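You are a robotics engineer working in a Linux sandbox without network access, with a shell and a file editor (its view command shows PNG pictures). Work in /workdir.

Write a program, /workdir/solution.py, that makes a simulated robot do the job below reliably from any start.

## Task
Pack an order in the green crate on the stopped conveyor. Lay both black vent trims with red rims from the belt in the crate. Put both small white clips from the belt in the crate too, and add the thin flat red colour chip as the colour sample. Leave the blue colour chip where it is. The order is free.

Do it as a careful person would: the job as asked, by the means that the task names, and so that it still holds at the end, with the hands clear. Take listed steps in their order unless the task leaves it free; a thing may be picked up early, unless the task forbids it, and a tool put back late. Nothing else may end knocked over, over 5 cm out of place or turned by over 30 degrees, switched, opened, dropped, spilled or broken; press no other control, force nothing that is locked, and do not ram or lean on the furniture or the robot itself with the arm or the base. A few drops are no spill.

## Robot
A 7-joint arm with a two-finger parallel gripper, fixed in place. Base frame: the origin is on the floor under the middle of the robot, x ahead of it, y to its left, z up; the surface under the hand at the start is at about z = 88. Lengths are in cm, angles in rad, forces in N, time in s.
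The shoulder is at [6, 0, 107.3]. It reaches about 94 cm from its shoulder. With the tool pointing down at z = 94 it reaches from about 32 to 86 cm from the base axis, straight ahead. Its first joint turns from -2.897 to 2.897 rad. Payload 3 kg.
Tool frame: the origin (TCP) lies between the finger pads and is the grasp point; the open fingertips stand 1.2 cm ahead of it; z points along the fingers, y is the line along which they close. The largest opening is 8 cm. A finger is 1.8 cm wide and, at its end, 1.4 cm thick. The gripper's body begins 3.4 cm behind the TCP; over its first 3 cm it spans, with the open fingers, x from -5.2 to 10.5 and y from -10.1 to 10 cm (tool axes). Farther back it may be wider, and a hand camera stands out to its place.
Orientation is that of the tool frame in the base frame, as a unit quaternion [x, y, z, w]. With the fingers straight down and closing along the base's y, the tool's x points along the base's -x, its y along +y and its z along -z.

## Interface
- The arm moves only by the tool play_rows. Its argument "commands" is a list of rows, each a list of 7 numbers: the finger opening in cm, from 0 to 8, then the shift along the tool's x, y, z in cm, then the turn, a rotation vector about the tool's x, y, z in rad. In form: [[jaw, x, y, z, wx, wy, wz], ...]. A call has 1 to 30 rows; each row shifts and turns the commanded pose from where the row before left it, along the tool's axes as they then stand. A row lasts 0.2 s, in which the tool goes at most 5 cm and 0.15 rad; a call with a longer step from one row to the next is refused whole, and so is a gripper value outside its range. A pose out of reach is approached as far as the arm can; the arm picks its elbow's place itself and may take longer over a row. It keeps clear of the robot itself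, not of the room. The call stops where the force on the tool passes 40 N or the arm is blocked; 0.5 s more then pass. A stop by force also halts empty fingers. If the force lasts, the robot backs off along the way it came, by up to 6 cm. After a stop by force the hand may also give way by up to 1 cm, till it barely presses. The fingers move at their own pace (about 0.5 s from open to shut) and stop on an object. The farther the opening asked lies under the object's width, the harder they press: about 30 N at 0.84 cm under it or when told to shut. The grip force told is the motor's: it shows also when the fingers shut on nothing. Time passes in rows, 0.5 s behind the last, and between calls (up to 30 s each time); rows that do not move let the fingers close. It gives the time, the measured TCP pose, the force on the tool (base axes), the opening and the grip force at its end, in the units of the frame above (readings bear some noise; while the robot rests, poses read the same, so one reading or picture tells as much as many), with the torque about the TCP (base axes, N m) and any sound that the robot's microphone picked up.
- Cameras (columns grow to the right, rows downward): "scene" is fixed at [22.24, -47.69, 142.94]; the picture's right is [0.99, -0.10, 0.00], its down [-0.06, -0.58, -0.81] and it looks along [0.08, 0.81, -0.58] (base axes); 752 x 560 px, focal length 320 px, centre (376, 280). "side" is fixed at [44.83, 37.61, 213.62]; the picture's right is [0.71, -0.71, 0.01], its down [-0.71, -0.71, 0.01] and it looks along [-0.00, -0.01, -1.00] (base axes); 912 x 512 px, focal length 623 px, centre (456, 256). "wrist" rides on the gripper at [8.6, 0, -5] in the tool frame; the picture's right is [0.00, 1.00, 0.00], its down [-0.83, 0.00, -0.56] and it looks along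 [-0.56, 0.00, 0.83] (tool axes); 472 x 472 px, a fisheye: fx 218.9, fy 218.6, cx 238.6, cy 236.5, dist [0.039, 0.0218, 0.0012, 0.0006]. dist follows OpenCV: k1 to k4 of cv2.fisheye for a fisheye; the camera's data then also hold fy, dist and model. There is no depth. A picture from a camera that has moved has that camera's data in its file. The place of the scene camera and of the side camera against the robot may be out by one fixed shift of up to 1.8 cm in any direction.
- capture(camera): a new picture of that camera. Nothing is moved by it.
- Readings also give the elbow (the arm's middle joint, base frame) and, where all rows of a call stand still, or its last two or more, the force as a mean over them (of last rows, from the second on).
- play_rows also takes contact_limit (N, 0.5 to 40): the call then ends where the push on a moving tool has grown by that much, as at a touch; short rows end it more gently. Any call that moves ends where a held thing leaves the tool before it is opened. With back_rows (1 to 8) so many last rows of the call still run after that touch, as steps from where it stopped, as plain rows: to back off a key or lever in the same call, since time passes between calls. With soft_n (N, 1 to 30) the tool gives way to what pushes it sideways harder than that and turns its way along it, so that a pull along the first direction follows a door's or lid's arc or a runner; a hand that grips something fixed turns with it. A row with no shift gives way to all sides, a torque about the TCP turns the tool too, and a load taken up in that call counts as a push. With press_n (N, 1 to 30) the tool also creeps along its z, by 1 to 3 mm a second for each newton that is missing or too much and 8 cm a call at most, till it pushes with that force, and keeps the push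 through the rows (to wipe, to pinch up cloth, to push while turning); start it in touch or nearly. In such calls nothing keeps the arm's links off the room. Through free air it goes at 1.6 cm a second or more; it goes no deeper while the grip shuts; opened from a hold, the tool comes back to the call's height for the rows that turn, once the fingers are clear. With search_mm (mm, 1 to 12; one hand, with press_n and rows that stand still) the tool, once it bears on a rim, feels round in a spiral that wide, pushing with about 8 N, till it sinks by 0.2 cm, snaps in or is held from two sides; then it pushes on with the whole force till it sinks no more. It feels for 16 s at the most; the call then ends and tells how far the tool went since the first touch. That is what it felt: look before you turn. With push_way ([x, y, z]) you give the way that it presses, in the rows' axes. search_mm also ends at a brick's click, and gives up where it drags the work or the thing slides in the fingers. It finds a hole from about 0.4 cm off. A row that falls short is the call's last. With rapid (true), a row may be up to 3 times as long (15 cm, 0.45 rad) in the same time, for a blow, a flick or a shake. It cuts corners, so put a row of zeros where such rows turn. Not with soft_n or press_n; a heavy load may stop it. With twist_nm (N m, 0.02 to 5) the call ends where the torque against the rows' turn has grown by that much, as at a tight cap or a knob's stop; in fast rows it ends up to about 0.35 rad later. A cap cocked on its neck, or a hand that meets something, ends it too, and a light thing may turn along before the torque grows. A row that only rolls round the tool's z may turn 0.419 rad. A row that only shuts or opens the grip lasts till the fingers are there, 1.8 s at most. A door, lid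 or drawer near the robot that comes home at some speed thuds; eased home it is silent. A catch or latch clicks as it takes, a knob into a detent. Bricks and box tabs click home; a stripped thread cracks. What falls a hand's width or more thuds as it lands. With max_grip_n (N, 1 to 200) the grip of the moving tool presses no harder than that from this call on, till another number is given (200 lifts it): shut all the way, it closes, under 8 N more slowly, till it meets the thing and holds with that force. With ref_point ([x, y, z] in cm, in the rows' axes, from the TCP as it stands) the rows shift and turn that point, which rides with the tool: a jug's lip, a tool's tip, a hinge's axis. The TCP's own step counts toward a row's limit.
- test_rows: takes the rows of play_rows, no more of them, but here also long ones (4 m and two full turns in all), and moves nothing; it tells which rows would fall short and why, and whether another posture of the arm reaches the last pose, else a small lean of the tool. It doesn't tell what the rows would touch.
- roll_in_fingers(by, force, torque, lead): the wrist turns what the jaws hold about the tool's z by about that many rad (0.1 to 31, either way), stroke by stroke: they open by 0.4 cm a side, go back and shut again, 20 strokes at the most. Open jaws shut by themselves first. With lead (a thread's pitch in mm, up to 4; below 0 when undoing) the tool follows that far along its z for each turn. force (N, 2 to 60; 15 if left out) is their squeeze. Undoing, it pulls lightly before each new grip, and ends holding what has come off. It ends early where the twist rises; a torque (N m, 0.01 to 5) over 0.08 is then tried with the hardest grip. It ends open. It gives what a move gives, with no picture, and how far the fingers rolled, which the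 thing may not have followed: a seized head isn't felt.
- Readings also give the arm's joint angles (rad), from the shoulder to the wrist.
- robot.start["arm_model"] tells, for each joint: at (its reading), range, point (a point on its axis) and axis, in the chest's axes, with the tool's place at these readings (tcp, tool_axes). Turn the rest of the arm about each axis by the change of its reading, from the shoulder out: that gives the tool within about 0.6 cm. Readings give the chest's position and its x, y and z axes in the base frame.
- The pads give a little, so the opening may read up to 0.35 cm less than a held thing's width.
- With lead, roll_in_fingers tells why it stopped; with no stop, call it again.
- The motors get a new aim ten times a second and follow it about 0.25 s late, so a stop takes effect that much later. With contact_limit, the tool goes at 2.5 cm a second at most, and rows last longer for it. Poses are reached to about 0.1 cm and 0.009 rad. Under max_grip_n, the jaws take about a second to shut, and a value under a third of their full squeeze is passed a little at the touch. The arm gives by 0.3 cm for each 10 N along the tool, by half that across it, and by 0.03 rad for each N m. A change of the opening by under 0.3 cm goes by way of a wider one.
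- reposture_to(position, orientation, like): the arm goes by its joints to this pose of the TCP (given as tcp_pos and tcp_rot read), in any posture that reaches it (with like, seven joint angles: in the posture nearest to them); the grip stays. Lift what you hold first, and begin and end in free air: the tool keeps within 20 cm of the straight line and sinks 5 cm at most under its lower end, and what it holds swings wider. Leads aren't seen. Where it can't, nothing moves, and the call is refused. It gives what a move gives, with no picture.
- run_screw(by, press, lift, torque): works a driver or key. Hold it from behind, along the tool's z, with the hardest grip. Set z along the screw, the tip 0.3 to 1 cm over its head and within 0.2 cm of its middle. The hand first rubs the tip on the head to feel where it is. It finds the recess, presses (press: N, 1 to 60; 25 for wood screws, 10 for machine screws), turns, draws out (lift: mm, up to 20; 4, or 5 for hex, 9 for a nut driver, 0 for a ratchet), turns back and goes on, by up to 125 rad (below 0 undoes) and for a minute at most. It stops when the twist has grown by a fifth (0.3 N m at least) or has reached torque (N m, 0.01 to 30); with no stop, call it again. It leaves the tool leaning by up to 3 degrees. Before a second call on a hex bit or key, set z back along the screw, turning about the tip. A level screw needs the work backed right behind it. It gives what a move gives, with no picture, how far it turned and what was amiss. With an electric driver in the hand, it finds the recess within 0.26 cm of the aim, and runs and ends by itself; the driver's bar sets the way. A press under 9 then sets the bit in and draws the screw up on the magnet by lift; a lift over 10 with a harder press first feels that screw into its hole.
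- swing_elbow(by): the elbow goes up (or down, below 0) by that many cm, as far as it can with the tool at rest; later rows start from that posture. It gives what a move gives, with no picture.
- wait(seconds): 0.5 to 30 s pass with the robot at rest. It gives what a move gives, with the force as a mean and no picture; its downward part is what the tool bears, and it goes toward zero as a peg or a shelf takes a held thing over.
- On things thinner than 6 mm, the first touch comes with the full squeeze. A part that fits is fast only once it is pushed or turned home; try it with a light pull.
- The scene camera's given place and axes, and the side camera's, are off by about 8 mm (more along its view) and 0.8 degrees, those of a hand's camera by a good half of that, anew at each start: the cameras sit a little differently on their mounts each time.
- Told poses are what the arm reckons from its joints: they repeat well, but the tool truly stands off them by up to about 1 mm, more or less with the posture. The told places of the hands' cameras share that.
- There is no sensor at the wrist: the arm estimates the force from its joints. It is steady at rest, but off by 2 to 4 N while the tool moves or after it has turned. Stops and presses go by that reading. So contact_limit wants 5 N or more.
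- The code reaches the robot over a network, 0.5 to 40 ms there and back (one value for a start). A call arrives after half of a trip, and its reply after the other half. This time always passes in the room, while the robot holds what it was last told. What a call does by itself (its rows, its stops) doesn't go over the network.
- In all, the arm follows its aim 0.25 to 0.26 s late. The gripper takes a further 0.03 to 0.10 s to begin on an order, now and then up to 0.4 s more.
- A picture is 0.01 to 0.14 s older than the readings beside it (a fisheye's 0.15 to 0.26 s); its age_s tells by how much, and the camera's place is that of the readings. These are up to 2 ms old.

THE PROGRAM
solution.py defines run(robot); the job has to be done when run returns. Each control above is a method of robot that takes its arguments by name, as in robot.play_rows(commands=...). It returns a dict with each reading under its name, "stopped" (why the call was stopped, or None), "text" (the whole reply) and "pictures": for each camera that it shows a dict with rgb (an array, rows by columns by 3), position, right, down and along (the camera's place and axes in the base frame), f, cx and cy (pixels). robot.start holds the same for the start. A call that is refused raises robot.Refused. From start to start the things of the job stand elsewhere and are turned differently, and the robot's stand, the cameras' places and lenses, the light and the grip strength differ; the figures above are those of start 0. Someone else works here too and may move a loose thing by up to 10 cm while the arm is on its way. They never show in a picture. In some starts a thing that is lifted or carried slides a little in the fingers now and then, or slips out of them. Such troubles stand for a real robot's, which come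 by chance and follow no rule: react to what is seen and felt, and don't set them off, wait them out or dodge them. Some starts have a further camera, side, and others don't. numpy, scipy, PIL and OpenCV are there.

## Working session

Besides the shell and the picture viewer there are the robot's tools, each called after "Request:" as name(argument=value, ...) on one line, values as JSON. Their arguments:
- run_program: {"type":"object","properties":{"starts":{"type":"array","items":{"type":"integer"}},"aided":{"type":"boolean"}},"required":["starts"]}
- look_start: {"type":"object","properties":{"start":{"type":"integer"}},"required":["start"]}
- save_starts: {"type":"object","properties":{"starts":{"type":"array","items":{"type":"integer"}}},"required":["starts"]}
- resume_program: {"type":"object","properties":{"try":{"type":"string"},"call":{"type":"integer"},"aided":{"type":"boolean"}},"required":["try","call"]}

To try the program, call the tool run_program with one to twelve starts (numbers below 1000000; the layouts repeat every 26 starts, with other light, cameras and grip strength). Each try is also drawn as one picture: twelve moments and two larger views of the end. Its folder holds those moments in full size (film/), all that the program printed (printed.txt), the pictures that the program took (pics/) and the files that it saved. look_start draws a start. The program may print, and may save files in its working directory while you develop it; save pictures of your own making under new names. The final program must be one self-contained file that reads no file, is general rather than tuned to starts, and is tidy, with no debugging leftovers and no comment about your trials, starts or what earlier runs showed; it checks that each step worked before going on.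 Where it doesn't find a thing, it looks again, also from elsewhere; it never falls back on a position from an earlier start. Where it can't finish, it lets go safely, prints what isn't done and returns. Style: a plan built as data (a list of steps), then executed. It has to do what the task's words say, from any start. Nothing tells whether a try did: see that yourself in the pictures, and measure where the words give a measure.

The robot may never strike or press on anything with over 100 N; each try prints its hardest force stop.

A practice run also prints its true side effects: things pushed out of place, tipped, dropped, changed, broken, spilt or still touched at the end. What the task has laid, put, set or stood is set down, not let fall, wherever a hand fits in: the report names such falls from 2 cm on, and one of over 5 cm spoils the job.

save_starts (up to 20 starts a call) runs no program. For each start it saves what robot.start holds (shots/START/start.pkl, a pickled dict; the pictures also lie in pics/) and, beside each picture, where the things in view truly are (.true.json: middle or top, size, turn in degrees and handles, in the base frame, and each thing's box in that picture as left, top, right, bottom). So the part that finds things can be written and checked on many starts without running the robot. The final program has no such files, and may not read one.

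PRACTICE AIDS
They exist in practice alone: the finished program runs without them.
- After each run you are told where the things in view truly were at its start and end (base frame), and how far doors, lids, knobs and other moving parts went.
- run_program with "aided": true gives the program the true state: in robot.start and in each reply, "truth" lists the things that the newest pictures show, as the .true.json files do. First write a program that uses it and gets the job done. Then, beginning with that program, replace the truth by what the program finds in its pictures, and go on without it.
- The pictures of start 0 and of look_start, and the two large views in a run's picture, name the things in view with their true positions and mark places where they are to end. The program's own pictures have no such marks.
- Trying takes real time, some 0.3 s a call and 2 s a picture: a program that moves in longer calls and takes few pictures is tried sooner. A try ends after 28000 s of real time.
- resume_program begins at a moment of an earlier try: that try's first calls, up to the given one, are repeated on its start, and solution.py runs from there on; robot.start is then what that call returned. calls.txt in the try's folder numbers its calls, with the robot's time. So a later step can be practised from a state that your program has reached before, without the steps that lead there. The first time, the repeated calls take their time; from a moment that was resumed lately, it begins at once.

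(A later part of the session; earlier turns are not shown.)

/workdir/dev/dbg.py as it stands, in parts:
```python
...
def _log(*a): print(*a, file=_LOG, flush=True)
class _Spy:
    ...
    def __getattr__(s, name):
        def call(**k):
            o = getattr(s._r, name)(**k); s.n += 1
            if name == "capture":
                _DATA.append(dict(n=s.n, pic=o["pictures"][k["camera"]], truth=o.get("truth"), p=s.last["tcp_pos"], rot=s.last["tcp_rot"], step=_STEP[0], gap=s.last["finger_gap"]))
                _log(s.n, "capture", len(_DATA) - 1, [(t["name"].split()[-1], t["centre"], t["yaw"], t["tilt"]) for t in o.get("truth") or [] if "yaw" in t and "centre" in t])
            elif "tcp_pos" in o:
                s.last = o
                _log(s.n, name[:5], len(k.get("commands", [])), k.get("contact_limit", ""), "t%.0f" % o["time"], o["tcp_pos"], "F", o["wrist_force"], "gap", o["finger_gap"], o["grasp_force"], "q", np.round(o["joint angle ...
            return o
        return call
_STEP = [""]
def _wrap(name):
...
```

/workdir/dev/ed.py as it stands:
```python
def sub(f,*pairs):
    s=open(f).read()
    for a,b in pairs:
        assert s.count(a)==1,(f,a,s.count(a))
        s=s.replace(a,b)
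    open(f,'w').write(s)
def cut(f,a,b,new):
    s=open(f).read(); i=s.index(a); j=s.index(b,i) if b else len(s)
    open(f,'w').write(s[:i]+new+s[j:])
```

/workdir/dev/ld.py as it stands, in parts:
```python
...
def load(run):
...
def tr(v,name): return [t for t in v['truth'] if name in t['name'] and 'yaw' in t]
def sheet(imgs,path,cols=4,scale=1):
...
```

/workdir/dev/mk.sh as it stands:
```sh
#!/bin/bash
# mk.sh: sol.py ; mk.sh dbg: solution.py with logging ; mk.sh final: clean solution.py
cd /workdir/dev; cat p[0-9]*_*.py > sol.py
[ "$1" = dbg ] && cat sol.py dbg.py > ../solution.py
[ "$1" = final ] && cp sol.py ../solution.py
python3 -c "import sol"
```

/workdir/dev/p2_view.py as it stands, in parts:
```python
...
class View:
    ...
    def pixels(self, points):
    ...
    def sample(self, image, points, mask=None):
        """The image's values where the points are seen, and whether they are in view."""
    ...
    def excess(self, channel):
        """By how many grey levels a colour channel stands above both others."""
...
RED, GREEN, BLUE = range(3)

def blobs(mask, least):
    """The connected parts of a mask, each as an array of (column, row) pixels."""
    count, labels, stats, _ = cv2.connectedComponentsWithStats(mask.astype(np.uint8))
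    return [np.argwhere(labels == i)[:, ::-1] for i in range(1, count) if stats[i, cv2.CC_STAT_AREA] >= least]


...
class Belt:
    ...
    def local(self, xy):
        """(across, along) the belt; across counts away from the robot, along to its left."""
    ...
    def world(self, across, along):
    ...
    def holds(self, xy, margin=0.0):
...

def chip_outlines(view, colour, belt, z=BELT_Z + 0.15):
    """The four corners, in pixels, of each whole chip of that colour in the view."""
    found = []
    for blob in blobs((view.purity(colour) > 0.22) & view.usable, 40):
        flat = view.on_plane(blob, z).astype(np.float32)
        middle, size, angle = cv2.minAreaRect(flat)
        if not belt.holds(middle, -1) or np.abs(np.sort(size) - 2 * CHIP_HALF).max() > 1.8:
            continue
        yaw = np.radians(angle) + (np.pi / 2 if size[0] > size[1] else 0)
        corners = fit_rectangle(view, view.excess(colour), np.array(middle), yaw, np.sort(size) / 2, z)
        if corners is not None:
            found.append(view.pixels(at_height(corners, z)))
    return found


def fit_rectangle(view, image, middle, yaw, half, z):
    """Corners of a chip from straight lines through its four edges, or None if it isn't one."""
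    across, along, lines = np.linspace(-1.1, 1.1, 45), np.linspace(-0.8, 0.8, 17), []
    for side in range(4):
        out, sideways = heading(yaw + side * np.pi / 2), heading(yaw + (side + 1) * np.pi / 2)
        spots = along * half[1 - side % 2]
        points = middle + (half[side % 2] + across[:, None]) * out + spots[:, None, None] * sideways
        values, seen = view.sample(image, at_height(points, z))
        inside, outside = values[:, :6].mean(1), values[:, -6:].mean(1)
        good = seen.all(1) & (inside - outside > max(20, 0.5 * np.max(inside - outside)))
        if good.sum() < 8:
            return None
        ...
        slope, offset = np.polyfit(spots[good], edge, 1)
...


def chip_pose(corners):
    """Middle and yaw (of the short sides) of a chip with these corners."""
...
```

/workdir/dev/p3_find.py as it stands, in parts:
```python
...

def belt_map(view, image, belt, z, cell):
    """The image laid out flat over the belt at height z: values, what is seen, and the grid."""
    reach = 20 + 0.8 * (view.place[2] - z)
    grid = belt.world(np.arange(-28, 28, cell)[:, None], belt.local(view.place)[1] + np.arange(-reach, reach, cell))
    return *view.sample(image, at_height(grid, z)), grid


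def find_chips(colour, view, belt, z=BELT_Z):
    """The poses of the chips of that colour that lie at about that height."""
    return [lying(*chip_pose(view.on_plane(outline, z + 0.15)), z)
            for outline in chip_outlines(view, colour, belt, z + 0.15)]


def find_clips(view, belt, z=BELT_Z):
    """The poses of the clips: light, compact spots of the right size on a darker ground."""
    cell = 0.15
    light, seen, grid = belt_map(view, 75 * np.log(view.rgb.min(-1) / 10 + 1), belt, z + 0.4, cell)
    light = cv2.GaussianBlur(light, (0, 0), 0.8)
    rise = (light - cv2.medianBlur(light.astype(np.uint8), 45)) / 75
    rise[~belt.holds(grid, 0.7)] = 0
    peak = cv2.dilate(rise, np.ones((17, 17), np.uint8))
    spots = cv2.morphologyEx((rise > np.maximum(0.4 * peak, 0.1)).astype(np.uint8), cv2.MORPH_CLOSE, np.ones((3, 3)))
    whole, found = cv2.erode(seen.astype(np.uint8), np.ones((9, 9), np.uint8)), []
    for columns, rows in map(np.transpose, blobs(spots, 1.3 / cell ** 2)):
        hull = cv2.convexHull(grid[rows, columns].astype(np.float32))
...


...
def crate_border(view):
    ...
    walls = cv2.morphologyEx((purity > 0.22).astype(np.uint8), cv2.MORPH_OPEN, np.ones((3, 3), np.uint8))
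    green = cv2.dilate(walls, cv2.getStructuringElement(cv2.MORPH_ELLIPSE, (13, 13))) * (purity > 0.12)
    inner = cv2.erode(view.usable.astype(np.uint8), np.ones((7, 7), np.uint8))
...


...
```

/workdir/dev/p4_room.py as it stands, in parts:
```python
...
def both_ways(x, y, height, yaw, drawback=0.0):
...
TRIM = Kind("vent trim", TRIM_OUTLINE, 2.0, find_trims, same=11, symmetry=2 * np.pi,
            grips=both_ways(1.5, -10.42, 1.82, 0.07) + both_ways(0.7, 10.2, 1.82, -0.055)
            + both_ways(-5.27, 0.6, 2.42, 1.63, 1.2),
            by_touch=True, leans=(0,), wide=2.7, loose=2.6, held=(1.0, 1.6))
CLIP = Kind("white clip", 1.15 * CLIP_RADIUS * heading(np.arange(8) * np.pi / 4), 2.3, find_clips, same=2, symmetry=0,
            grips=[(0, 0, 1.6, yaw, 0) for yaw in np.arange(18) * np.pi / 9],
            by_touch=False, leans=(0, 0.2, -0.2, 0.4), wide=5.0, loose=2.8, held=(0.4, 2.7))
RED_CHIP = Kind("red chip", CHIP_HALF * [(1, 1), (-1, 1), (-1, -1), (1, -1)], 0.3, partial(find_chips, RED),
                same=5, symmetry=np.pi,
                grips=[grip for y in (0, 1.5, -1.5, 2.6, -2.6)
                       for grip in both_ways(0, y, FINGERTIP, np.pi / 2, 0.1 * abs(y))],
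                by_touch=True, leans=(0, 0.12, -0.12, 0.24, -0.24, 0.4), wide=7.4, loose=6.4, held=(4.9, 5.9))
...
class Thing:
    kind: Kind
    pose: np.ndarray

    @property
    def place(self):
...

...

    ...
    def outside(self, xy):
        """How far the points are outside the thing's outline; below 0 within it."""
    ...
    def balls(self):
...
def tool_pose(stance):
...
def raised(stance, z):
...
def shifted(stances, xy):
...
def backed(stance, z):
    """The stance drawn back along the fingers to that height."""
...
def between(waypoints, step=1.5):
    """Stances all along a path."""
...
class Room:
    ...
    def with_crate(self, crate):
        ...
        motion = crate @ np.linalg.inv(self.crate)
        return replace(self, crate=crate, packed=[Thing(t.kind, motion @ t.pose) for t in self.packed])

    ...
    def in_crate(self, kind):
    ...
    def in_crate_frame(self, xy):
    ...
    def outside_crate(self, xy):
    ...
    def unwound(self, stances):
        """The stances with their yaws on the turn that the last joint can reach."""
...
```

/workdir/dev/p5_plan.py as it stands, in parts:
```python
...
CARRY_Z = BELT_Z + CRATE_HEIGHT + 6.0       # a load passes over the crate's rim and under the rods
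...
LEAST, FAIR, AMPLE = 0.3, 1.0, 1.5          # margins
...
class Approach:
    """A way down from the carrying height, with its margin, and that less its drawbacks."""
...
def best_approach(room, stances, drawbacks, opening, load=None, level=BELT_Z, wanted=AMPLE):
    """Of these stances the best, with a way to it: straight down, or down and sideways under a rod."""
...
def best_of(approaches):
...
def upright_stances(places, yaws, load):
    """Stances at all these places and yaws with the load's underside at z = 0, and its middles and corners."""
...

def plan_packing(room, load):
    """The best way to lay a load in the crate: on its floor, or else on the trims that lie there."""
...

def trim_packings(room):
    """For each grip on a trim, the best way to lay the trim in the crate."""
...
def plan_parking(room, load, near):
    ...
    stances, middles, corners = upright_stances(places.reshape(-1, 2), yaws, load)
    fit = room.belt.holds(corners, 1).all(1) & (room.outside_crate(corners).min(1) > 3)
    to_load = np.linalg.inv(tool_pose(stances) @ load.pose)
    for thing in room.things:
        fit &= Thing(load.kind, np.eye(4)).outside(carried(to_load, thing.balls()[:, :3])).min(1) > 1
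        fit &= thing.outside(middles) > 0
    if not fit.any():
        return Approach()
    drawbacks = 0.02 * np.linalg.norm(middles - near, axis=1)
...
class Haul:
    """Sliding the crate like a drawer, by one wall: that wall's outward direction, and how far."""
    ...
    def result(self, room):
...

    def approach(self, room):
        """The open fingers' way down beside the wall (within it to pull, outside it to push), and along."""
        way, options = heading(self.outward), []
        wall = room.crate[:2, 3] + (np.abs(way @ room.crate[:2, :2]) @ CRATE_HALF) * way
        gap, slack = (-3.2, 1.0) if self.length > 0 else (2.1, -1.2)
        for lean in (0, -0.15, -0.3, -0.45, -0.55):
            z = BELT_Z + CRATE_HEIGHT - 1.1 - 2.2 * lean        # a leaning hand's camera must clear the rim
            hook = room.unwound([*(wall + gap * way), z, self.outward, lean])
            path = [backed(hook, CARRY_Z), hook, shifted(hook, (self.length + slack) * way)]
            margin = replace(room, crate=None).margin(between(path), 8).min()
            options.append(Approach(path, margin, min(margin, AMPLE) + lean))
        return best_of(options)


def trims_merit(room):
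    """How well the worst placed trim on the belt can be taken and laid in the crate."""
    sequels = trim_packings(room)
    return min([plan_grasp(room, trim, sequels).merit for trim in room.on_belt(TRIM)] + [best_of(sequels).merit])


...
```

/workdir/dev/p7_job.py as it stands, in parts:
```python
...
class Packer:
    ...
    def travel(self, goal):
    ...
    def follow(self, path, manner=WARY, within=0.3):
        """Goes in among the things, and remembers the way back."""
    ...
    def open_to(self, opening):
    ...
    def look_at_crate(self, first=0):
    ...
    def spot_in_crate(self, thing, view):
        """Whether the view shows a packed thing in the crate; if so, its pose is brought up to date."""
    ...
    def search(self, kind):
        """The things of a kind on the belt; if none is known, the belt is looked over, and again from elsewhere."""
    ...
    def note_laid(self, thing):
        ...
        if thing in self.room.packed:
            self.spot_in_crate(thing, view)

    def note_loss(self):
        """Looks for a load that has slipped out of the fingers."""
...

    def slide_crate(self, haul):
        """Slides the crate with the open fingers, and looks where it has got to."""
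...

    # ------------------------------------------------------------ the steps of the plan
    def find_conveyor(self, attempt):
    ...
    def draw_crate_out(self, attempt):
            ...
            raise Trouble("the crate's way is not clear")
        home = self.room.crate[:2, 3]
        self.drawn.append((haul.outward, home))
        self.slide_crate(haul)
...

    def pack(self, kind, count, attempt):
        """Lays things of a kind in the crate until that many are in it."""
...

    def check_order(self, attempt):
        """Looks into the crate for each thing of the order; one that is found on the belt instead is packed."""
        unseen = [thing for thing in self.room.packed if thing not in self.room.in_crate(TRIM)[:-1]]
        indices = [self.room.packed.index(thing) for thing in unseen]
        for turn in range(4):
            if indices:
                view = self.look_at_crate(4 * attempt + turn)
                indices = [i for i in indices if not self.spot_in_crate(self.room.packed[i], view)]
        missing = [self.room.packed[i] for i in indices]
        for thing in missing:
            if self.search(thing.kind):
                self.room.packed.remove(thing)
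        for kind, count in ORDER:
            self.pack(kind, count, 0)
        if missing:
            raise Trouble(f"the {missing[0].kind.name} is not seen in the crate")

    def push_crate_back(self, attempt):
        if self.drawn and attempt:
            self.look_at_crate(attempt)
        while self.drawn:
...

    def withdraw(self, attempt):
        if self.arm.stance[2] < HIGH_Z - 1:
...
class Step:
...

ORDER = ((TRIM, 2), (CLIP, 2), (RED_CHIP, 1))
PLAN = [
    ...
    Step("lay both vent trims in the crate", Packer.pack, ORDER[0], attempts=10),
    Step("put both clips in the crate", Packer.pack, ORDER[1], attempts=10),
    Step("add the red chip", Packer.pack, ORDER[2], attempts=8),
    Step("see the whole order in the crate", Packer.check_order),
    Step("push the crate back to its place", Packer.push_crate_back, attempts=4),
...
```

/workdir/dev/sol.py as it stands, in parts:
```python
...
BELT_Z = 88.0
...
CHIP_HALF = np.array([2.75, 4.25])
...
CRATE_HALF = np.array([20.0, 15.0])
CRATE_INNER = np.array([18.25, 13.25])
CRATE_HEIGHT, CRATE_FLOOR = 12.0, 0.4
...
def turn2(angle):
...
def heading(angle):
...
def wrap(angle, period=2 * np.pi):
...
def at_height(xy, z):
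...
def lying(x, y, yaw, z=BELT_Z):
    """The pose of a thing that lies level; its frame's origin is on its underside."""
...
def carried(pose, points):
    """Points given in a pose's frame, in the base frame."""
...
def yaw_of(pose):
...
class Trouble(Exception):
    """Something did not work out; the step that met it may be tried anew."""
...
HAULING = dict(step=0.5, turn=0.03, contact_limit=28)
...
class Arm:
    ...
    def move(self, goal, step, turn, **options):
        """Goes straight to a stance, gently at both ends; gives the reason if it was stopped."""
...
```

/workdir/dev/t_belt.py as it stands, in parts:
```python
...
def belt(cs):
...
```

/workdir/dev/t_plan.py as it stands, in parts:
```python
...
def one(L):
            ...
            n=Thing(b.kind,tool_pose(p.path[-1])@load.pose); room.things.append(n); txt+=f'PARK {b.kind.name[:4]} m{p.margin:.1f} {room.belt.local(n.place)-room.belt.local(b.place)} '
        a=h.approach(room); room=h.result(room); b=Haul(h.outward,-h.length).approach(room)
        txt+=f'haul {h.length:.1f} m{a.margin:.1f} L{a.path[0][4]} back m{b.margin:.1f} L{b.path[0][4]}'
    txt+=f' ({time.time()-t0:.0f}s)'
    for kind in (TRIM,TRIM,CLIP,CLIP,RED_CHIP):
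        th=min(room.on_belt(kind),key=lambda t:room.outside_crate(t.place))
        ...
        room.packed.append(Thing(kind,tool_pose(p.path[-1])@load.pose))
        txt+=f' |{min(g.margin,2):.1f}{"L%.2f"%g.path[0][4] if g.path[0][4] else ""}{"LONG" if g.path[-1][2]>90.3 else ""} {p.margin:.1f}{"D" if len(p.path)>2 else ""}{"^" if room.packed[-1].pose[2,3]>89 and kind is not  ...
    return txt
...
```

View /tmp/a.png

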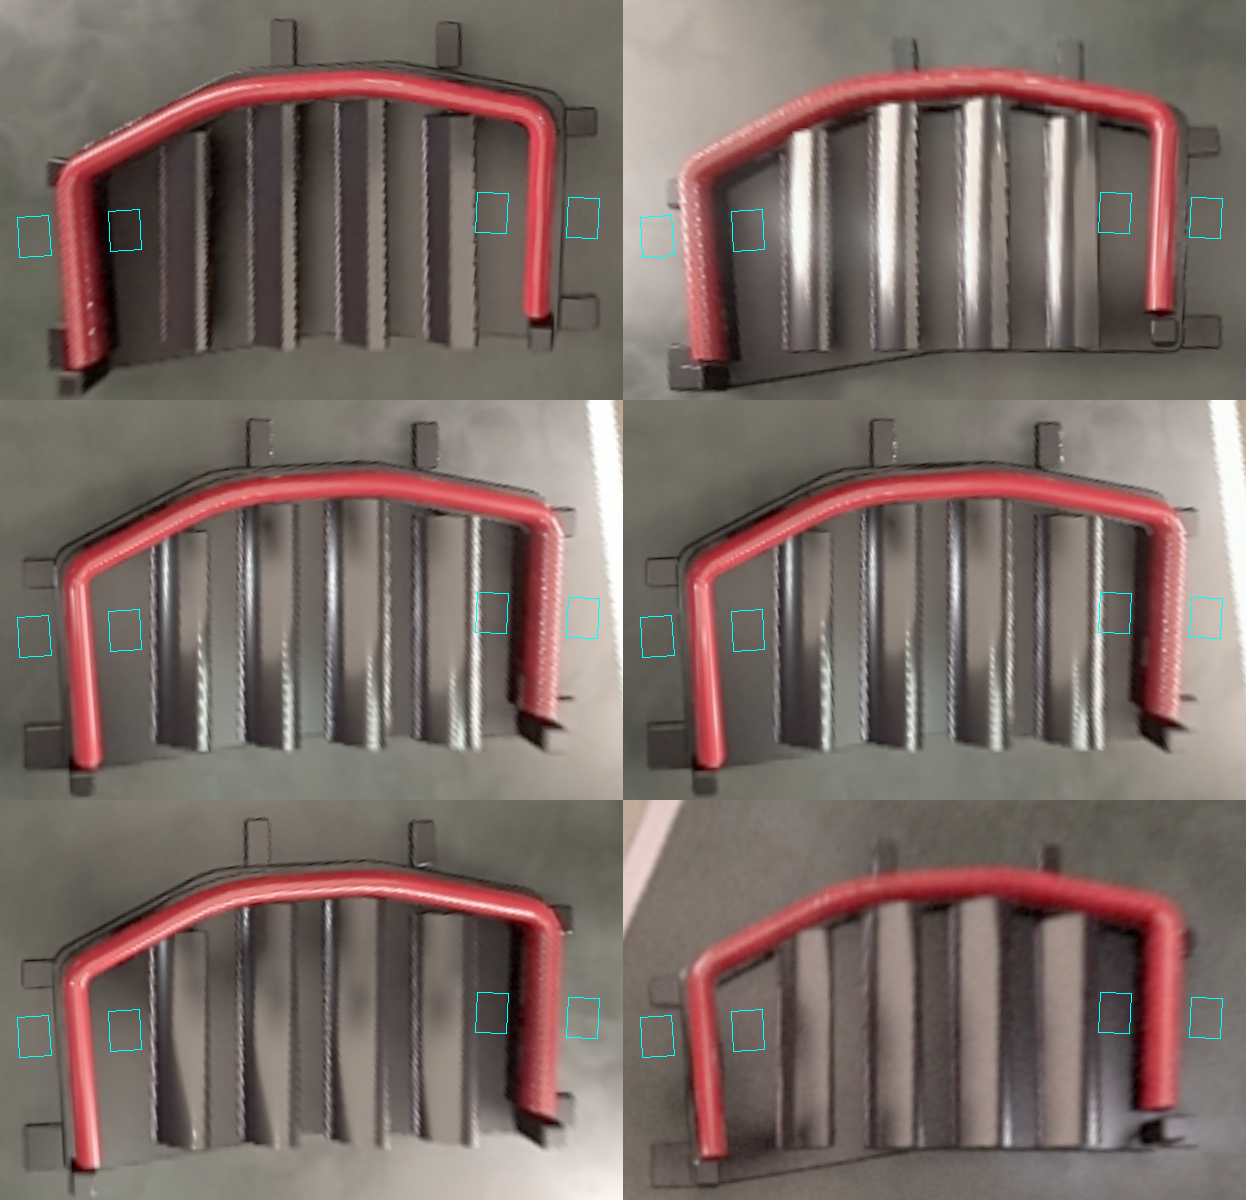

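```bash
cd /workdir/dev; mkdir -p bak; cp p[1-7]_*.py bak/; rm -f p3_old.txt; cat > e1.py <<'E'
from ed import *
# --- chips: found on the flat map, a trim's rim does not count
cut('p2_view.py','def chip_outlines(','def fit_rectangle(','''def belt_map(view, image, belt, z, cell):
    """The image laid out flat over the belt at height z: values, what is seen, and the grid."""
    reach = 20 + 0.8 * (view.place[2] - z)
    grid = belt.world(np.arange(-28, 28, cell)[:, None], belt.local(view.place)[1] + np.arange(-reach, reach, cell))
    return *view.sample(image, at_height(grid, z)), grid


def chip_patches(view, colour, belt, z):
    """Middle, yaw and half size of each patch of that colour and of about a chip's size; a trim's rim is too thin."""
    purity, seen, grid = belt_map(view, view.purity(colour), belt, z, 0.2)
    solid = cv2.morphologyEx(((purity > 0.22) & seen).astype(np.uint8), cv2.MORPH_OPEN, disc(15))
    for columns, rows in map(np.transpose, blobs(solid, 500)):
        middle, size, angle = cv2.minAreaRect(grid[rows, columns].astype(np.float32))
        if belt.holds(middle, -1) and np.abs(np.sort(size) - 2 * CHIP_HALF).max() < 2:
            yield np.array(middle), np.radians(angle) + (np.pi / 2 if size[0] > size[1] else 0), np.sort(size) / 2


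def chip_outlines(view, colour, belt, z=BELT_Z + 0.15):
    """The four corners, in pixels, of each chip of that colour that shows all its edges."""
    fits = [fit_rectangle(view, view.excess(colour), *patch, z) for patch in chip_patches(view, colour, belt, z)]
    return [view.pixels(at_height(corners, z)) for corners in fits if corners is not None]


''')
sub('p2_view.py',('''def blobs(mask, least):''','''def disc(width):
    return cv2.getStructuringElement(cv2.MORPH_ELLIPSE, (width, width))


def blobs(mask, least):'''))
cut('p3_find.py','def belt_map(','def find_clips(','''def find_chips(colour, view, belt, z=BELT_Z):
    """The poses of the chips of that colour that lie at about that height: by their edges, or else roughly."""
    found = []
    for middle, yaw, half in chip_patches(view, colour, belt, z + 0.15):
        corners = fit_rectangle(view, view.excess(colour), middle, yaw, half, z + 0.15)
        if corners is not None:
            found.append(lying(*chip_pose(corners), z))
        elif np.all(half > CHIP_HALF - 0.25):
            found.append(lying(*middle, yaw, z))
    return found


''')
sub('p3_find.py',('cv2.getStructuringElement(cv2.MORPH_ELLIPSE, (13, 13))','disc(13)'))
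sub('p4_room.py',('both_ways(0.7, 10.2, 1.82, -0.055)','both_ways(0.7, 10.5, 1.82, -0.055, 0.05)'),
    ('wide=2.7, loose=2.6, held=(1.0, 1.6))','wide=2.6, loose=2.6, held=(1.0, 1.6))'),
    ('wide=5.0, loose=2.8,','wide=5.0, loose=2.4,'))
# --- packing keeps off the small things
cut('p5_plan.py','def plan_packing(','def trim_packings(','''def apart(stances, load, things, room_between):
    """For each stance, whether the load's outline there keeps clear of those of the things."""
    poses, clear = tool_pose(stances) @ load.pose, np.ones(len(stances), bool)
    to_load, shape = np.linalg.inv(poses), Thing(load.kind, np.eye(4))
    for thing in things:
        clear &= shape.outside(carried(to_load, thing.balls()[:, :3])).min(1) > room_between
        clear &= thing.outside(poses[:, :2, 3]) > 0
    return clear


def plan_packing(room, load):
    """The best way to lay a load in the crate: on its floor, or else on the trims that lie there."""
    large, step = load.kind is TRIM, 0.6
    spots = np.array(list(product(*[np.arange(-count, count + 1) * step for count in (CRATE_INNER - 5) // step])))
    lengthwise = round(2 * yaw_of(load.pose) / np.pi + 1) / 2
    squarely, skews = ([lengthwise, lengthwise + 1], 0.02) if large else (np.arange(4) / 2, 0.04)
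    yaws = yaw_of(room.crate) + np.pi * np.add.outer(squarely, [0, -skews, skews]).ravel()
    stances, middles, corners = upright_stances(carried(room.crate, at_height(spots, 0))[:, :2], yaws, load)
    ends = carried(tool_pose(stances), [(-5, -10, 0), (-5, 10, 0), (10, 0, 0)])
    free = (np.abs(room.in_crate_frame(np.hstack([corners, ends]))) < CRATE_INNER).all((1, 2))
    if not large:
        free &= apart(stances, load, room.in_crate(CLIP) + room.in_crate(RED_CHIP), 0.2)
    off_middle = np.abs(room.in_crate_frame(middles)[:, 1])
    trims, choices = room.in_crate(TRIM), []
    if not (large and trims):
        choices.append((BELT_Z + CRATE_FLOOR, free, 0.05 * off_middle if large else 0.4 / (1 + off_middle)))
    if trims:
        drawbacks = 0.04 * np.linalg.norm(middles - trims[-1].place, axis=1) + (0.5 if load.kind is CLIP else 0)
        choices.append((trims[-1].top, free & (trims[-1].outside(middles) < -3.5), drawbacks))
    return best_of(best_approach(room, (stances + [0, 0, level, 0, 0])[fit], drawbacks[fit], load.kind.loose, load,
                                 level, AMPLE if large else FAIR) for level, fit, drawbacks in choices if fit.any())


''')
cut('p5_plan.py','    fit = room.belt.holds(corners, 1)','    if not fit.any():\n        return Approach()','''    fit = room.belt.holds(corners, 1).all(1) & (room.outside_crate(corners).min(1) > 3)
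    fit &= apart(stances, load, room.things, 1)
''')
cut('p5_plan.py','    def approach(self, room):','def trims_merit(','''    def approach(self, room):
        """The open fingers' way down beside the wall (within it to pull, outside it to push), and along.

        Leaning fingers would press the rim down and tip the crate, so their stroke is short and rises.
        """
        way, options = heading(self.outward), []
        wall = room.crate[:2, 3] + (np.abs(way @ room.crate[:2, :2]) @ CRATE_HALF) * way
        gap, slack = (-3.2, 1.0) if self.length > 0 else (2.1, -1.2)
        for lean in (0, -0.15, -0.3, -0.45, -0.55) if self.length > 0 else (0,):
            z = BELT_Z + CRATE_HEIGHT - 1.1 - 1.6 * lean        # a leaning hand's camera must clear the rim
            hook = room.unwound([*(wall + gap * way), z, self.outward, lean])
            length, rise = (min(self.length, 5), 0.9) if lean else (self.length, 0)
            path = [backed(hook, CARRY_Z), hook, raised(shifted(hook, (length + slack) * way), z + rise)]
            margin = replace(room, crate=None).margin(between(path), 8).min()
            options.append(Approach(path, margin, min(margin, FAIR) + lean))
        return best_of(options)


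''')
cut('p7_job.py','    def slide_crate(self, haul):','    # ------------------------------------------------------------ the steps','''    def stroke(self, haul):
        """Slides the crate some way with the open fingers, and looks where it has got to."""
        approach = haul.approach(self.room)
        if approach.margin < LEAST:
            raise Trouble("the crate's wall cannot be reached")
        (above, hook, end), way = approach.path, heading(haul.outward)
        self.open_to(8.0)
        self.travel(above)
        self.follow([hook])
        self.arm.move(end, **HAULING)
        free = shifted(self.arm.stance, -0.8 * np.sign(haul.length) * way)
        self.trail = [backed(free, CARRY_Z), free]
        self.room = replace(haul, length=(free - hook)[:2] @ way).result(self.room)
        self.look_at_crate()

    def slide_crate(self, outward, goal):
        """Slides the crate by the wall that faces about that way, until it has come to the goal."""
        for _ in range(4):
            outward += wrap(yaw_of(self.room.crate) - outward, np.pi / 2)
            haul = Haul(outward, (goal - self.room.crate[:2, 3]) @ heading(outward))
            if abs(haul.length) < 1.5:
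                return
            self.stroke(haul)
        raise Trouble("the crate did not go all the way")

''')
cut('p7_job.py','        home = self.room.crate[:2, 3]\n','    def pack(','''        self.drawn.append((haul.outward, self.room.crate[:2, 3]))
        self.slide_crate(haul.outward, haul.result(self.room).crate[:2, 3])

''')
cut('p7_job.py','    def check_order(','    def withdraw(','''    def check_order(self, attempt):
        """Looks again for what has not yet been seen in the crate; what is on the belt instead is yet to pack."""
        for turn in range(1, 4):
            if not all(thing.seen for thing in self.room.packed):
                view = self.look_at_crate(turn)
                for thing in self.room.packed:
                    thing.seen = thing.seen or self.spot_in_crate(thing, view)
        for kind, count in ORDER:
            unseen = [thing for thing in self.room.in_crate(kind) if not thing.seen]
            strays = unseen[:len(self.search(kind))] if unseen else []
            self.room.packed = [thing for thing in self.room.packed if thing not in strays]
            self.pack(kind, count, 0)

    def push_crate_back(self, attempt):
        while self.drawn:
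            self.look_at_crate(attempt)
            self.slide_crate(*self.drawn[-1])
            self.drawn.pop()

''')
sub('p7_job.py',('''            self.spot_in_crate(thing, view)

    def note_loss''','''            thing.seen = self.spot_in_crate(thing, view)

    def note_loss'''),
 ('ORDER = ((TRIM, 2), (CLIP, 2), (RED_CHIP, 1))','ORDER = ((TRIM, 2), (RED_CHIP, 1), (CLIP, 2))'),
 ('''    Step("put both clips in the crate", Packer.pack, ORDER[1], attempts=10),
    Step("add the red chip", Packer.pack, ORDER[2], attempts=8),
    Step("see the whole order in the crate", Packer.check_order),''','''    Step("add the red chip", Packer.pack, ORDER[1], attempts=8),
    Step("put both clips in the crate", Packer.pack, ORDER[2], attempts=10),
    Step("check that the whole order is in the crate", Packer.check_order),'''))
sub('p4_room.py',('''    kind: Kind
    pose: np.ndarray
''','''    kind: Kind
    pose: np.ndarray
    seen: bool = False      # in the crate, after it was laid there
'''),('[Thing(t.kind, motion @ t.pose) for t in self.packed]','[replace(t, pose=motion @ t.pose) for t in self.packed]'))
sub('t_plan.py',('(TRIM,TRIM,CLIP,CLIP,RED_CHIP)','(TRIM,TRIM,RED_CHIP,CLIP,CLIP)'),("max(x[2] for x in r)>105","max(x[2] for x in r)>106.5"),
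("a=h.approach(room); room=h.result(room);","a=h.approach(room); txt+=('2nd L%s '%Haul(h.outward,h.length-5).approach(Haul(h.outward,5).result(room)).path[0][4]) if a.path[0][4] else ''; room=h.result(room);"))
E
python3 e1.py && ./mk.sh && python3 t_plan.py 8 7 2 15 && cat > t_chip.py <<'E'
from ld import *
import glob,os,time
np.set_printoptions(precision=2,suppress=True,linewidth=200)
n=0;errs=[];miss=0
for d in sorted(glob.glob('/workdir/runs/01[145]_*')):
    try: V,b=load(os.path.basename(d))
    except Exception as e: continue
    for i,v in enumerate(V):
        if not v['truth']: continue
        T=[t for t in tr(v,'red colour')]
        z=T[0]['centre'][2]-0.15 if T and T[0]['centre'][2]<95 else 88
        F=find_chips(RED,v['view'],b,z); ex=len(chip_outlines(v['view'],RED,b,z+.15))
        for P in F:
            e=np.linalg.norm(P[:2,3]-T[0]['centre'][:2]) if T else 99
            if e>0.6: print('bad',d[-12:],i,e,ex,P[:3,3],T and T[0]['centre'])
            errs.append((e,ex,z>89))
        if T and not F and np.linalg.norm(v['view'].place[:2]-T[0]['centre'][:2])<15 and T[0]['centre'][2]<95: print('miss',d[-12:],i,T[0]['centre'],v['p'])
E=np.array(errs); print(len(E),E[:,1].sum(),np.median(E[E[:,1]>0,0]),np.median(E[E[:,1]==0,0]),E[:,2].sum())
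E
python3 t_chip.py
```

```text
L8 d=-8 PARK vent m3.8 [-0.2  8.2] 2nd L0.0 haul 17.9 m1.2 L-0.55 back m2.1 L0.0 (4s) |2.0 1.5 |2.0 1.6 |2.0 2.9^ |2.0 1.0D |2.0 1.0^
L7 d=12  (2s) |2.0 1.5 |2.0 1.6 |2.0 1.7^ |2.0 1.3 |2.0 0.8D
L2 d=6  (1s) |2.0 1.5D |2.0 1.6D |2.0 1.1^ |2.0 1.1 |2.0 1.3
L15 d=-5 PARK vent m2.0 [-1.   7.2] haul 15.9 m1.8 L0.0 back m6.3 L0.0 (3s) |2.0 1.5 |2.0 1.6 |2.0 1.1D^ |2.0 1.1 |2.0 1.3
bad 011_start104 10 1.7032215932270949 0 [40.41 72.81 87.95] [39.1, 73.9, 88.1]
bad 011_start104 12 1.861303803345301 0 [40.36 72.53 87.95] [39.1, 73.9, 88.1]
bad 011_start108 6 1.2571396001311341 0 [ 52.63 -59.25  87.95] [51.5, -59.8, 88.1]
bad 011_start108 27 14.243110716179318 0 [   1.49 -100.     92.15] [3.5, -85.9, 92.3]
bad 011_start108 28 13.891149033873406 0 [  1.7  -99.67  92.15] [3.5, -85.9, 92.3]
bad 011_start110 23 0.7746942052076231 0 [34.47  7.8  87.95] [34.8, 7.1, 88.1]
bad 011_start119 0 0.8320240801980969 0 [ 56.21 -32.82  87.95] [55.4, -33.0, 88.1]
miss 011_start119 13 [55.4, -33.0, 88.1] [60.99, -13.77, 104.56]
miss 011_start124 14 [64.1, 1.9, 88.1] [59.3, -16.43, 104.52]
miss 011_start124 23 [53.9, -54.3, 92.4] [49.54, -53.02, 124.92]
miss 011_start124 24 [53.9, -54.3, 92.4] [49.54, -53.63, 125.07]
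bad 014_start112 8 37.86286192223985 1 [56.33 17.57 87.95] [50.0, 54.9, 88.1]
miss 014_start112 13 [50.0, 54.9, 88.1] [60.58, 40.97, 104.62]
miss 014_start112 14 [50.0, 54.9, 88.1] [61.93, 39.53, 104.64]
miss 014_start121 18 [70.8, 11.1, 88.1] [69.66, -7.31, 104.62]
miss 014_start121 19 [70.8, 11.1, 88.1] [69.84, -7.49, 104.38]
bad 015_start112 8 37.81094647874911 1 [56.28 17.61 87.95] [50.0, 54.9, 88.1]
bad 015_start112 26 50.474231240993795 1 [82.77 16.71 87.95] [50.0, 55.1, 88.1]
miss 015_start112 28 [72.2, 12.4, 93.1] [71.26, 14.91, 124.94]
miss 015_start112 30 [72.2, 12.4, 93.1] [67.95, 19.94, 124.97]
miss 015_start112 31 [72.2, 12.4, 93.1] [72.0, 5.61, 124.98]
bad 015_start112 33 39.644552760429555 0 [68.03 51.82 92.95] [72.2, 12.4, 93.1]
bad 015_start112 38 73.5818105095592 0 [40.97 79.03 92.95] [72.2, 12.4, 93.1]
miss 015_start112 50 [72.2, 12.4, 93.1] [79.03, 4.73, 124.96]
miss 015_start112 53 [72.2, 12.4, 93.1] [79.57, 19.49, 124.89]
bad 015_start112 57 78.99723408041692 0 [36.7  82.97 92.95] [72.2, 12.4, 93.1]
bad 015_start112 61 44.9607344316095 0 [63.49 56.51 92.95] [72.2, 12.4, 93.1]
miss 015_start112 70 [72.2, 12.4, 93.1] [80.17, 19.49, 124.98]
bad 015_start112 85 40.230304201384115 0 [67.75 52.38 92.95] [72.2, 12.4, 93.1]
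miss /015_start79 32 [58.6, -38.6, 92.1] [60.45, -35.21, 124.97]
miss /015_start79 33 [58.6, -38.6, 92.1] [60.45, -35.21, 124.97]
miss /015_start79 34 [58.6, -38.6, 92.1] [58.68, -32.61, 124.95]
bad /015_start79 35 36.121978574514195 0 [ 81.2  -10.42  91.95] [58.6, -38.6, 92.1]
bad /015_start79 37 36.25752983556253 0 [ 81.24 -10.28  91.95] [58.6, -38.6, 92.1]
miss /015_start79 46 [58.6, -38.6, 92.1] [66.53, -38.85, 124.93]
miss /015_start79 49 [58.6, -38.6, 92.1] [57.9, -42.41, 125.04]
miss /015_start79 60 [58.6, -38.6, 92.1] [61.96, -53.47, 125.1]
miss /015_start79 64 [58.6, -38.6, 92.1] [57.9, -42.5, 124.82]
157 114.0 0.13255257056630687 0.34407716979594205 22.0
```

```bash
cd /workdir/dev; grep -c "def chip_patches" p2_view.py; grep -c "def stroke" p7_job.py
cat > t_chip2.py <<'E'
from ld import *
np.set_printoptions(precision=2,suppress=True,linewidth=200)
ims=[]
for run,i,xy,z in (('015_start112',8,(56.3,17.6),88.1),('015_start112',26,(82.8,16.7),88.1),('015_start112',33,(68,51.8),93),('015_start79',35,(81.2,-10.4),92),('015_start79',32,(58.6,-38.6),92.1),('015_start112',28,(72.2,12.4),93.1),('011_start124',23,(53.9,-54.3),92.4),('011_start108',27,(1.5,-100),92.3)):
    V,b=load(run); v=V[i]['view']
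    g=np.stack(np.meshgrid(np.arange(-15,15,.1),np.arange(-15,15,.1)),-1)@turn2(b.facing).T+xy
    im,_=v.sample(v.rgb,at_height(g,z)); p,s=v.sample(v.purity(RED),at_height(g,z))
    m=(((p>.22)&s)*255).astype(np.uint8); o=cv2.morphologyEx(m,cv2.MORPH_OPEN,disc(31))
    ims+= [im,np.dstack([m,o,o])]
    print(run,i,v.place,[(a,2*c) for a,_,c in chip_patches(v,RED,b,z)])
sheet(ims,'/tmp/a.png',4)
E
python3 t_chip2.py
```

```text
1
1
015_start112 8 [ 56.75  56.7  113.35] [(array([56.28, 17.61]), array([7.35, 9.33])), (array([49.93, 54.96]), array([6.16, 9.1 ]))]
015_start112 26 [ 41.99  44.77 129.45] [(array([82.77, 16.71]), array([5.36, 9.83])), (array([50.13, 55.23]), array([6.53, 9.41]))]
015_start112 33 [ 63.4   11.52 128.94] [(array([72.4 , 12.06]), array([ 6.82, 10.49]))]
015_start79 35 [ 50.98 -36.98 128.43] []
015_start79 32 [ 52.97 -30.72 129.16] []
015_start112 28 [ 62.37  12.91 129.35] []
011_start124 23 [ 43.86 -46.39 128.86] [(array([ 54.1 , -52.66]), array([5.8, 6.6]))]
011_start108 27 [  4.48 -64.59 127.92] [(array([   1.49, -100.  ]), array([ 5.38, 10.43]))]
```

View /tmp/a.png

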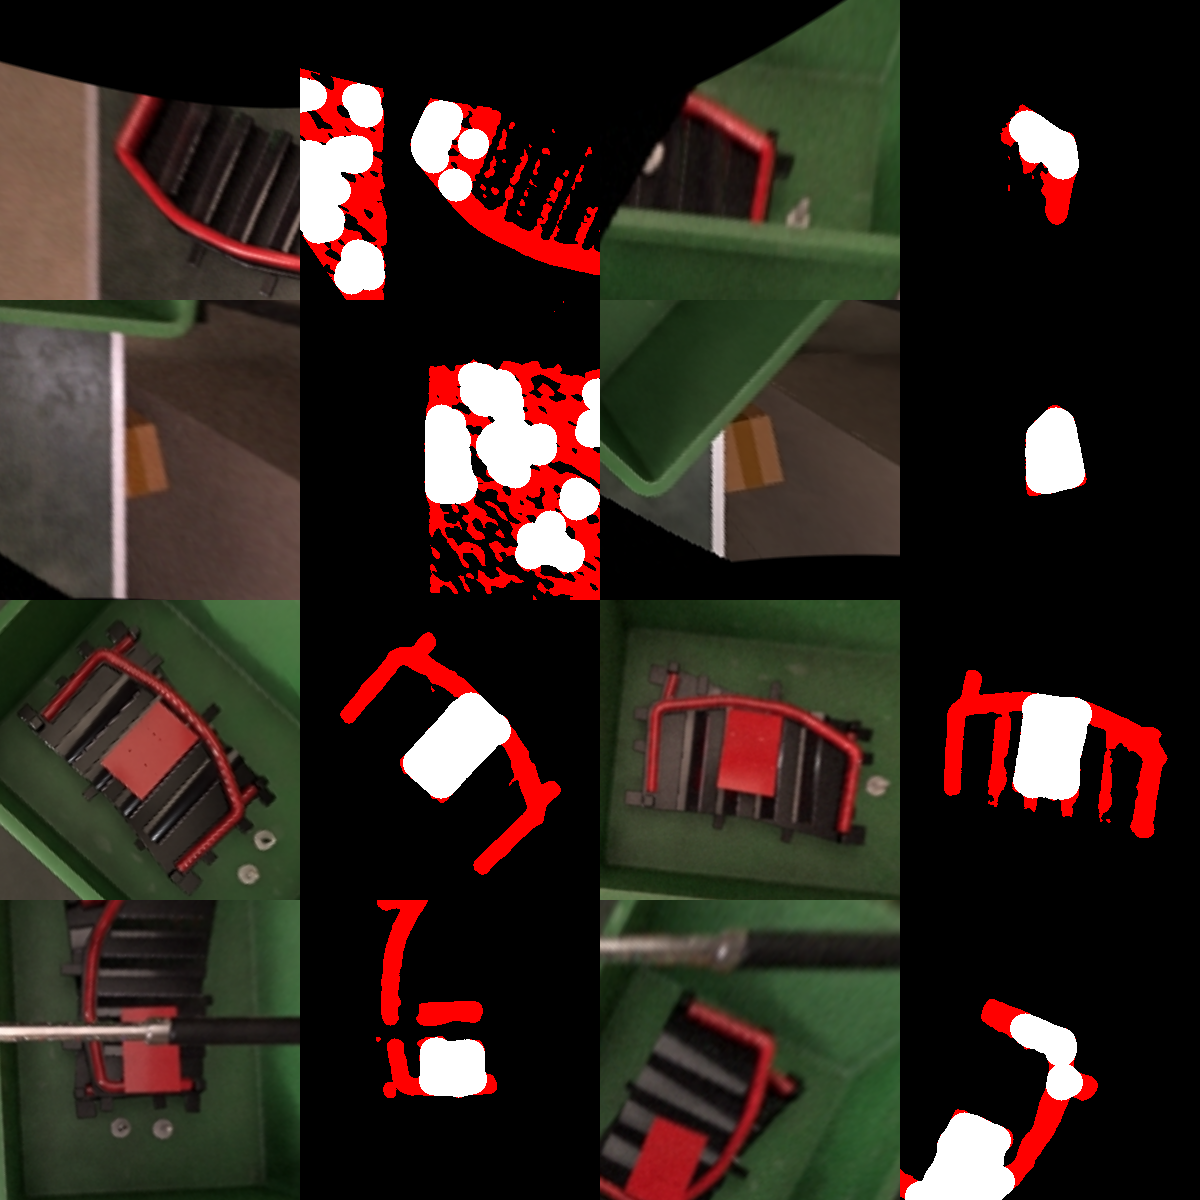

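```bash
cd /workdir/dev; cat > e2.py <<'E'
from ed import *
cut('p2_view.py','def chip_patches(','def chip_outlines(','''def chip_patches(view, colour, belt, z):
    """Middle, yaw and half size of each patch of that colour and of about a chip's size; a trim's rim is too thin."""
    cell = 0.2
    excess, seen, grid = belt_map(view, view.excess(colour) * (view.purity(colour) > 0.22), belt, z, cell)
    strong = excess > np.maximum(0.45 * cv2.dilate(excess, disc(11)), 25)
    solid = cv2.morphologyEx((strong & seen).astype(np.uint8), cv2.MORPH_OPEN, disc(19))
    for columns, rows in map(np.transpose, blobs(solid, 30 / cell ** 2)):
        middle, size, angle = cv2.minAreaRect(grid[rows, columns].astype(np.float32))
        half, filled = np.sort(size) / 2, len(rows) * cell ** 2 / np.prod(size)
        if belt.holds(middle) and filled > 0.85 and np.all(np.abs(half - CHIP_HALF) < [0.6, 1.3]):
            yield np.array(middle), np.radians(angle) + (np.pi / 2 if size[0] > size[1] else 0), half


''')
sub('p3_find.py',('np.all(half > CHIP_HALF - 0.25)','np.all(half > CHIP_HALF - 0.3)'))
E
python3 e2.py && ./mk.sh && python3 t_chip.py; cat t_cal.py | head -40
```

```text
bad 011_start108 25 1.1198296920384 0 [  6.78 -76.64  92.15] [6.2, -77.6, 92.3]
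bad 011_start108 26 0.9127733624056165 0 [  6.63 -76.8   92.15] [6.2, -77.6, 92.3]
bad 011_start108 27 0.8475935432866489 0 [  4.15 -85.35  92.15] [3.5, -85.9, 92.3]
bad 011_start108 28 1.0930678288545541 0 [  4.19 -85.05  92.15] [3.5, -85.9, 92.3]
miss 011_start119 13 [55.4, -33.0, 88.1] [60.99, -13.77, 104.56]
miss 011_start124 14 [64.1, 1.9, 88.1] [59.3, -16.43, 104.52]
miss 011_start124 23 [53.9, -54.3, 92.4] [49.54, -53.02, 124.92]
miss 011_start124 24 [53.9, -54.3, 92.4] [49.54, -53.63, 125.07]
bad 014_start107 2 0.6652145691490776 1 [80.65 43.14 87.95] [80.6, 43.8, 88.1]
miss 014_start107 5 [80.6, 43.8, 88.1] [71.35, 36.07, 106.17]
miss 014_start112 13 [50.0, 54.9, 88.1] [60.58, 40.97, 104.62]
miss 014_start112 14 [50.0, 54.9, 88.1] [61.93, 39.53, 104.64]
miss 014_start121 18 [70.8, 11.1, 88.1] [69.66, -7.31, 104.62]
miss 014_start121 19 [70.8, 11.1, 88.1] [69.84, -7.49, 104.38]
bad 015_start112 32 0.6235504892542444 1 [72.78 12.18 92.95] [72.2, 12.4, 93.1]
bad 015_start112 41 0.796665399730196 0 [72.85 11.94 92.95] [72.2, 12.4, 93.1]
miss 015_start112 53 [72.2, 12.4, 93.1] [79.57, 19.49, 124.89]
bad 015_start112 69 0.6230094081354526 1 [72.6  11.92 92.95] [72.2, 12.4, 93.1]
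miss 015_start112 70 [72.2, 12.4, 93.1] [80.17, 19.49, 124.98]
bad 015_start112 76 0.6050255128408167 0 [71.94 11.86 92.95] [72.2, 12.4, 93.1]
bad 015_start112 83 1.0948352953832021 1 [72.72 11.43 92.95] [72.2, 12.4, 93.1]
bad 015_start112 85 0.6217519491593361 0 [72.73 12.08 92.95] [72.2, 12.4, 93.1]
miss /015_start79 15 [63.3, 24.8, 88.1] [67.22, 40.72, 106.2]
miss /015_start79 19 [63.3, 24.8, 88.1] [67.3, 40.48, 106.06]
bad /015_start79 43 0.7173156047939466 0 [ 58.95 -39.23  91.95] [58.6, -38.6, 92.1]
bad /015_start79 55 1.1136009513911718 0 [ 59.16 -39.56  91.95] [58.6, -38.6, 92.1]
bad /015_start79 58 0.9944753068246324 0 [ 59.27 -39.34  91.95] [58.6, -38.6, 92.1]
bad /015_start79 59 0.8686022530041037 0 [ 59.18 -39.25  91.95] [58.6, -38.6, 92.1]
miss /015_start79 60 [58.6, -38.6, 92.1] [61.96, -53.47, 125.1]
bad /015_start79 61 0.6669092768471074 0 [ 59.2  -38.89  91.95] [58.6, -38.6, 92.1]
bad /015_start79 70 1.1377878270560682 0 [ 59.22 -39.55  91.95] [58.6, -38.6, 92.1]
186 152.0 0.14855810722023094 0.4763059673684291 68.0
from sol import *
import cam, pickle, time
np.set_printoptions(precision=2,suppress=True,linewidth=200)
out={}
for s in cam.SURV:
    t0=time.time()
    D=cam.survey(s); V=[View(d['pic']) for d in D]; T=cam.alltruth(D)
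    belt,sc=find_belt(V[:5],np.radians(np.arange(-100,100,1.5)),0.5)
    mount,mis=fit_mount(V,belt)
    belt,sc=find_belt(V[:5],belt.facing+np.radians(np.arange(-2,2.01,.2)),0.25)
    errs=[]
    for col,nm in ((RED,'red colour'),(BLUE,'blue')):
        t=[t for t in T if nm in t['name']]
        if not t: continue
        errs.append(np.array([chip_pose(v.on_plane(o,88.15))[:2]-t[0]['centre'][:2] for v in V for o in chip_outlines(v,col,belt)]).reshape(-1,2))
    print(s,'belt %.1f %.2f %.2f'%(np.degrees(belt.facing),belt.distance,sc),'mount',mount[:3],np.degrees(mount[3:]),'mis %.2f'%mis,[len(e) for e in errs],'err',errs[0].mean(0),'max %.2f'%max(np.abs(e).max() for e in errs if len(e)),'%.1fs'%(time.time()-t0))
    out[s]=(belt.facing,belt.distance,mount)
pickle.dump(out,open('cal.pkl','wb'))
```

```bash
cd /workdir/dev; cp cal.pkl cal_old.pkl; python3 t_cal.py | cut -c1-170; python3 - <<'E'
from ed import *
sub('dbg.py',('''            return o
        return call''','''                if k.get("contact_limit") == 28 and _PROBE:
                    q = s._r.capture(camera="scene"); s.n += 1
                    _log("   probe", [(t["centre"], t["yaw"], t["tilt"]) for t in q.get("truth") or [] if "crate" in t["name"] and "yaw" in t])
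            return o
        return call'''),('_STEP = [""]','_STEP = [""]; _PROBE = True'))
E
./mk.sh dbg
```

```text
52 belt 45.1 65.75 0.72 mount [-0.19  0.28 -0.36] [-0.43  0.13  0.01] mis 0.24 [6, 2] err [-0.09  0.07] max 0.14 7.7s
53 belt 0.1 60.75 0.67 mount [-0.06 -0.35 -0.15] [-0.17  0.57  0.22] mis 0.29 [8, 4] err [-0.09 -0.01] max 0.15 7.6s
54 belt -0.0 55.75 0.72 mount [ 0.08  0.26 -0.05] [-0.21  0.25 -0.21] mis 0.24 [8, 5] err [0.06 0.04] max 0.10 8.0s
55 belt 0.1 65.75 0.66 mount [ 0.03 -0.38  0.62] [-0.53 -0.19  0.2 ] mis 0.21 [7, 3] err [ 0.14 -0.11] max 0.20 7.2s
56 belt -44.9 65.75 0.80 mount [ 0.01 -0.31 -0.  ] [-0.06 -0.22  0.07] mis 0.18 [7, 3] err [0.04 0.01] max 0.14 7.1s
57 belt 0.1 56.00 0.68 mount [-0.18 -0.28 -0.14] [-0.32 -0.02 -0.15] mis 0.20 [8, 2] err [ 0.09 -0.03] max 0.15 6.6s
58 belt -0.0 40.75 0.77 mount [ 0.21 -0.6  -0.24] [-0.16  0.57 -0.76] mis 0.25 [9, 6] err [ 0.05 -0.08] max 0.20 6.7s
59 belt 45.1 60.75 0.67 mount [-0.34 -0.26 -0.63] [0.29 0.3  0.08] mis 0.25 [9, 5] err [-0.02  0.09] max 0.25 5.7s
60 belt 45.1 65.75 0.69 mount [-0.02 -0.1   0.75] [-0.61  0.11 -0.01] mis 0.24 [8, 5] err [0.   0.11] max 0.30 5.9s
61 belt 45.1 56.00 0.68 mount [-0.39 -0.04 -0.53] [ 0.56 -0.05  0.02] mis 0.28 [8, 4] err [0.05 0.12] max 0.21 7.3s
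62 belt 45.1 55.75 0.76 mount [-0.23 -0.01  0.12] [-0.12  0.39  0.44] mis 0.18 [7] err [-0.13 -0.05] max 0.14 5.8s
63 belt 45.1 65.75 0.64 mount [0.02 0.35 1.44] [-0.24  0.16  0.15] mis 0.24 [8, 4] err [ 0.09 -0.08] max 0.20 7.3s
64 belt 45.1 61.00 0.74 mount [0.12 0.01 1.39] [-0.17 -0.34 -0.14] mis 0.23 [8, 3] err [0.18 0.02] max 0.33 5.8s
65 belt 45.1 60.75 0.72 mount [-0.15  0.39  0.52] [ 0.32 -0.08  0.43] mis 0.36 [9, 3] err [-0.11  0.11] max 0.28 6.3s
66 belt 45.1 60.75 0.64 mount [ 0.11  0.13 -0.53] [-0.46  0.01 -0.  ] mis 0.24 [9, 4] err [-0.05  0.11] max 0.19 6.5s
67 belt -44.9 60.75 0.77 mount [ 0.18 -0.17  0.19] [0.15 0.1  0.21] mis 0.28 [9, 5] err [-0.12  0.04] max 0.25 7.3s
69 belt 0.1 60.75 0.70 mount [-0.19  0.2  -0.33] [-0.08 -0.16  0.33] mis 0.30 [9, 5] err [-0.05  0.15] max 0.28 7.5s
70 belt 45.1 55.75 0.77 mount [ 0.28 -0.35 -0.6 ] [ 0.19 -0.33  0.2 ] mis 0.26 [8, 3] err [-0.05 -0.12] max 0.14 7.5s
71 belt 44.9 55.75 0.77 mount [-0.12  0.03 -0.81] [-0.16  0.11 -0.21] mis 0.28 [8, 5] err [0.05 0.02] max 0.11 7.7s
72 belt 0.1 55.75 0.79 mount [ 0.09 -0.04  0.3 ] [-0.31  0.11 -0.37] mis 0.20 [8, 5] err [-0.11  0.07] max 0.20 7.9s
74 belt 45.1 65.75 0.68 mount [0.22 0.03 0.67] [-0.   -0.21 -0.24] mis 0.29 [9, 5] err [ 0.03 -0.16] max 0.27 7.5s
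75 belt 45.0 60.75 0.71 mount [-0.07 -0.2   1.55] [ 0.44  0.35 -0.05] mis 0.27 [8, 5] err [0.15 0.06] max 0.20 7.2s
```

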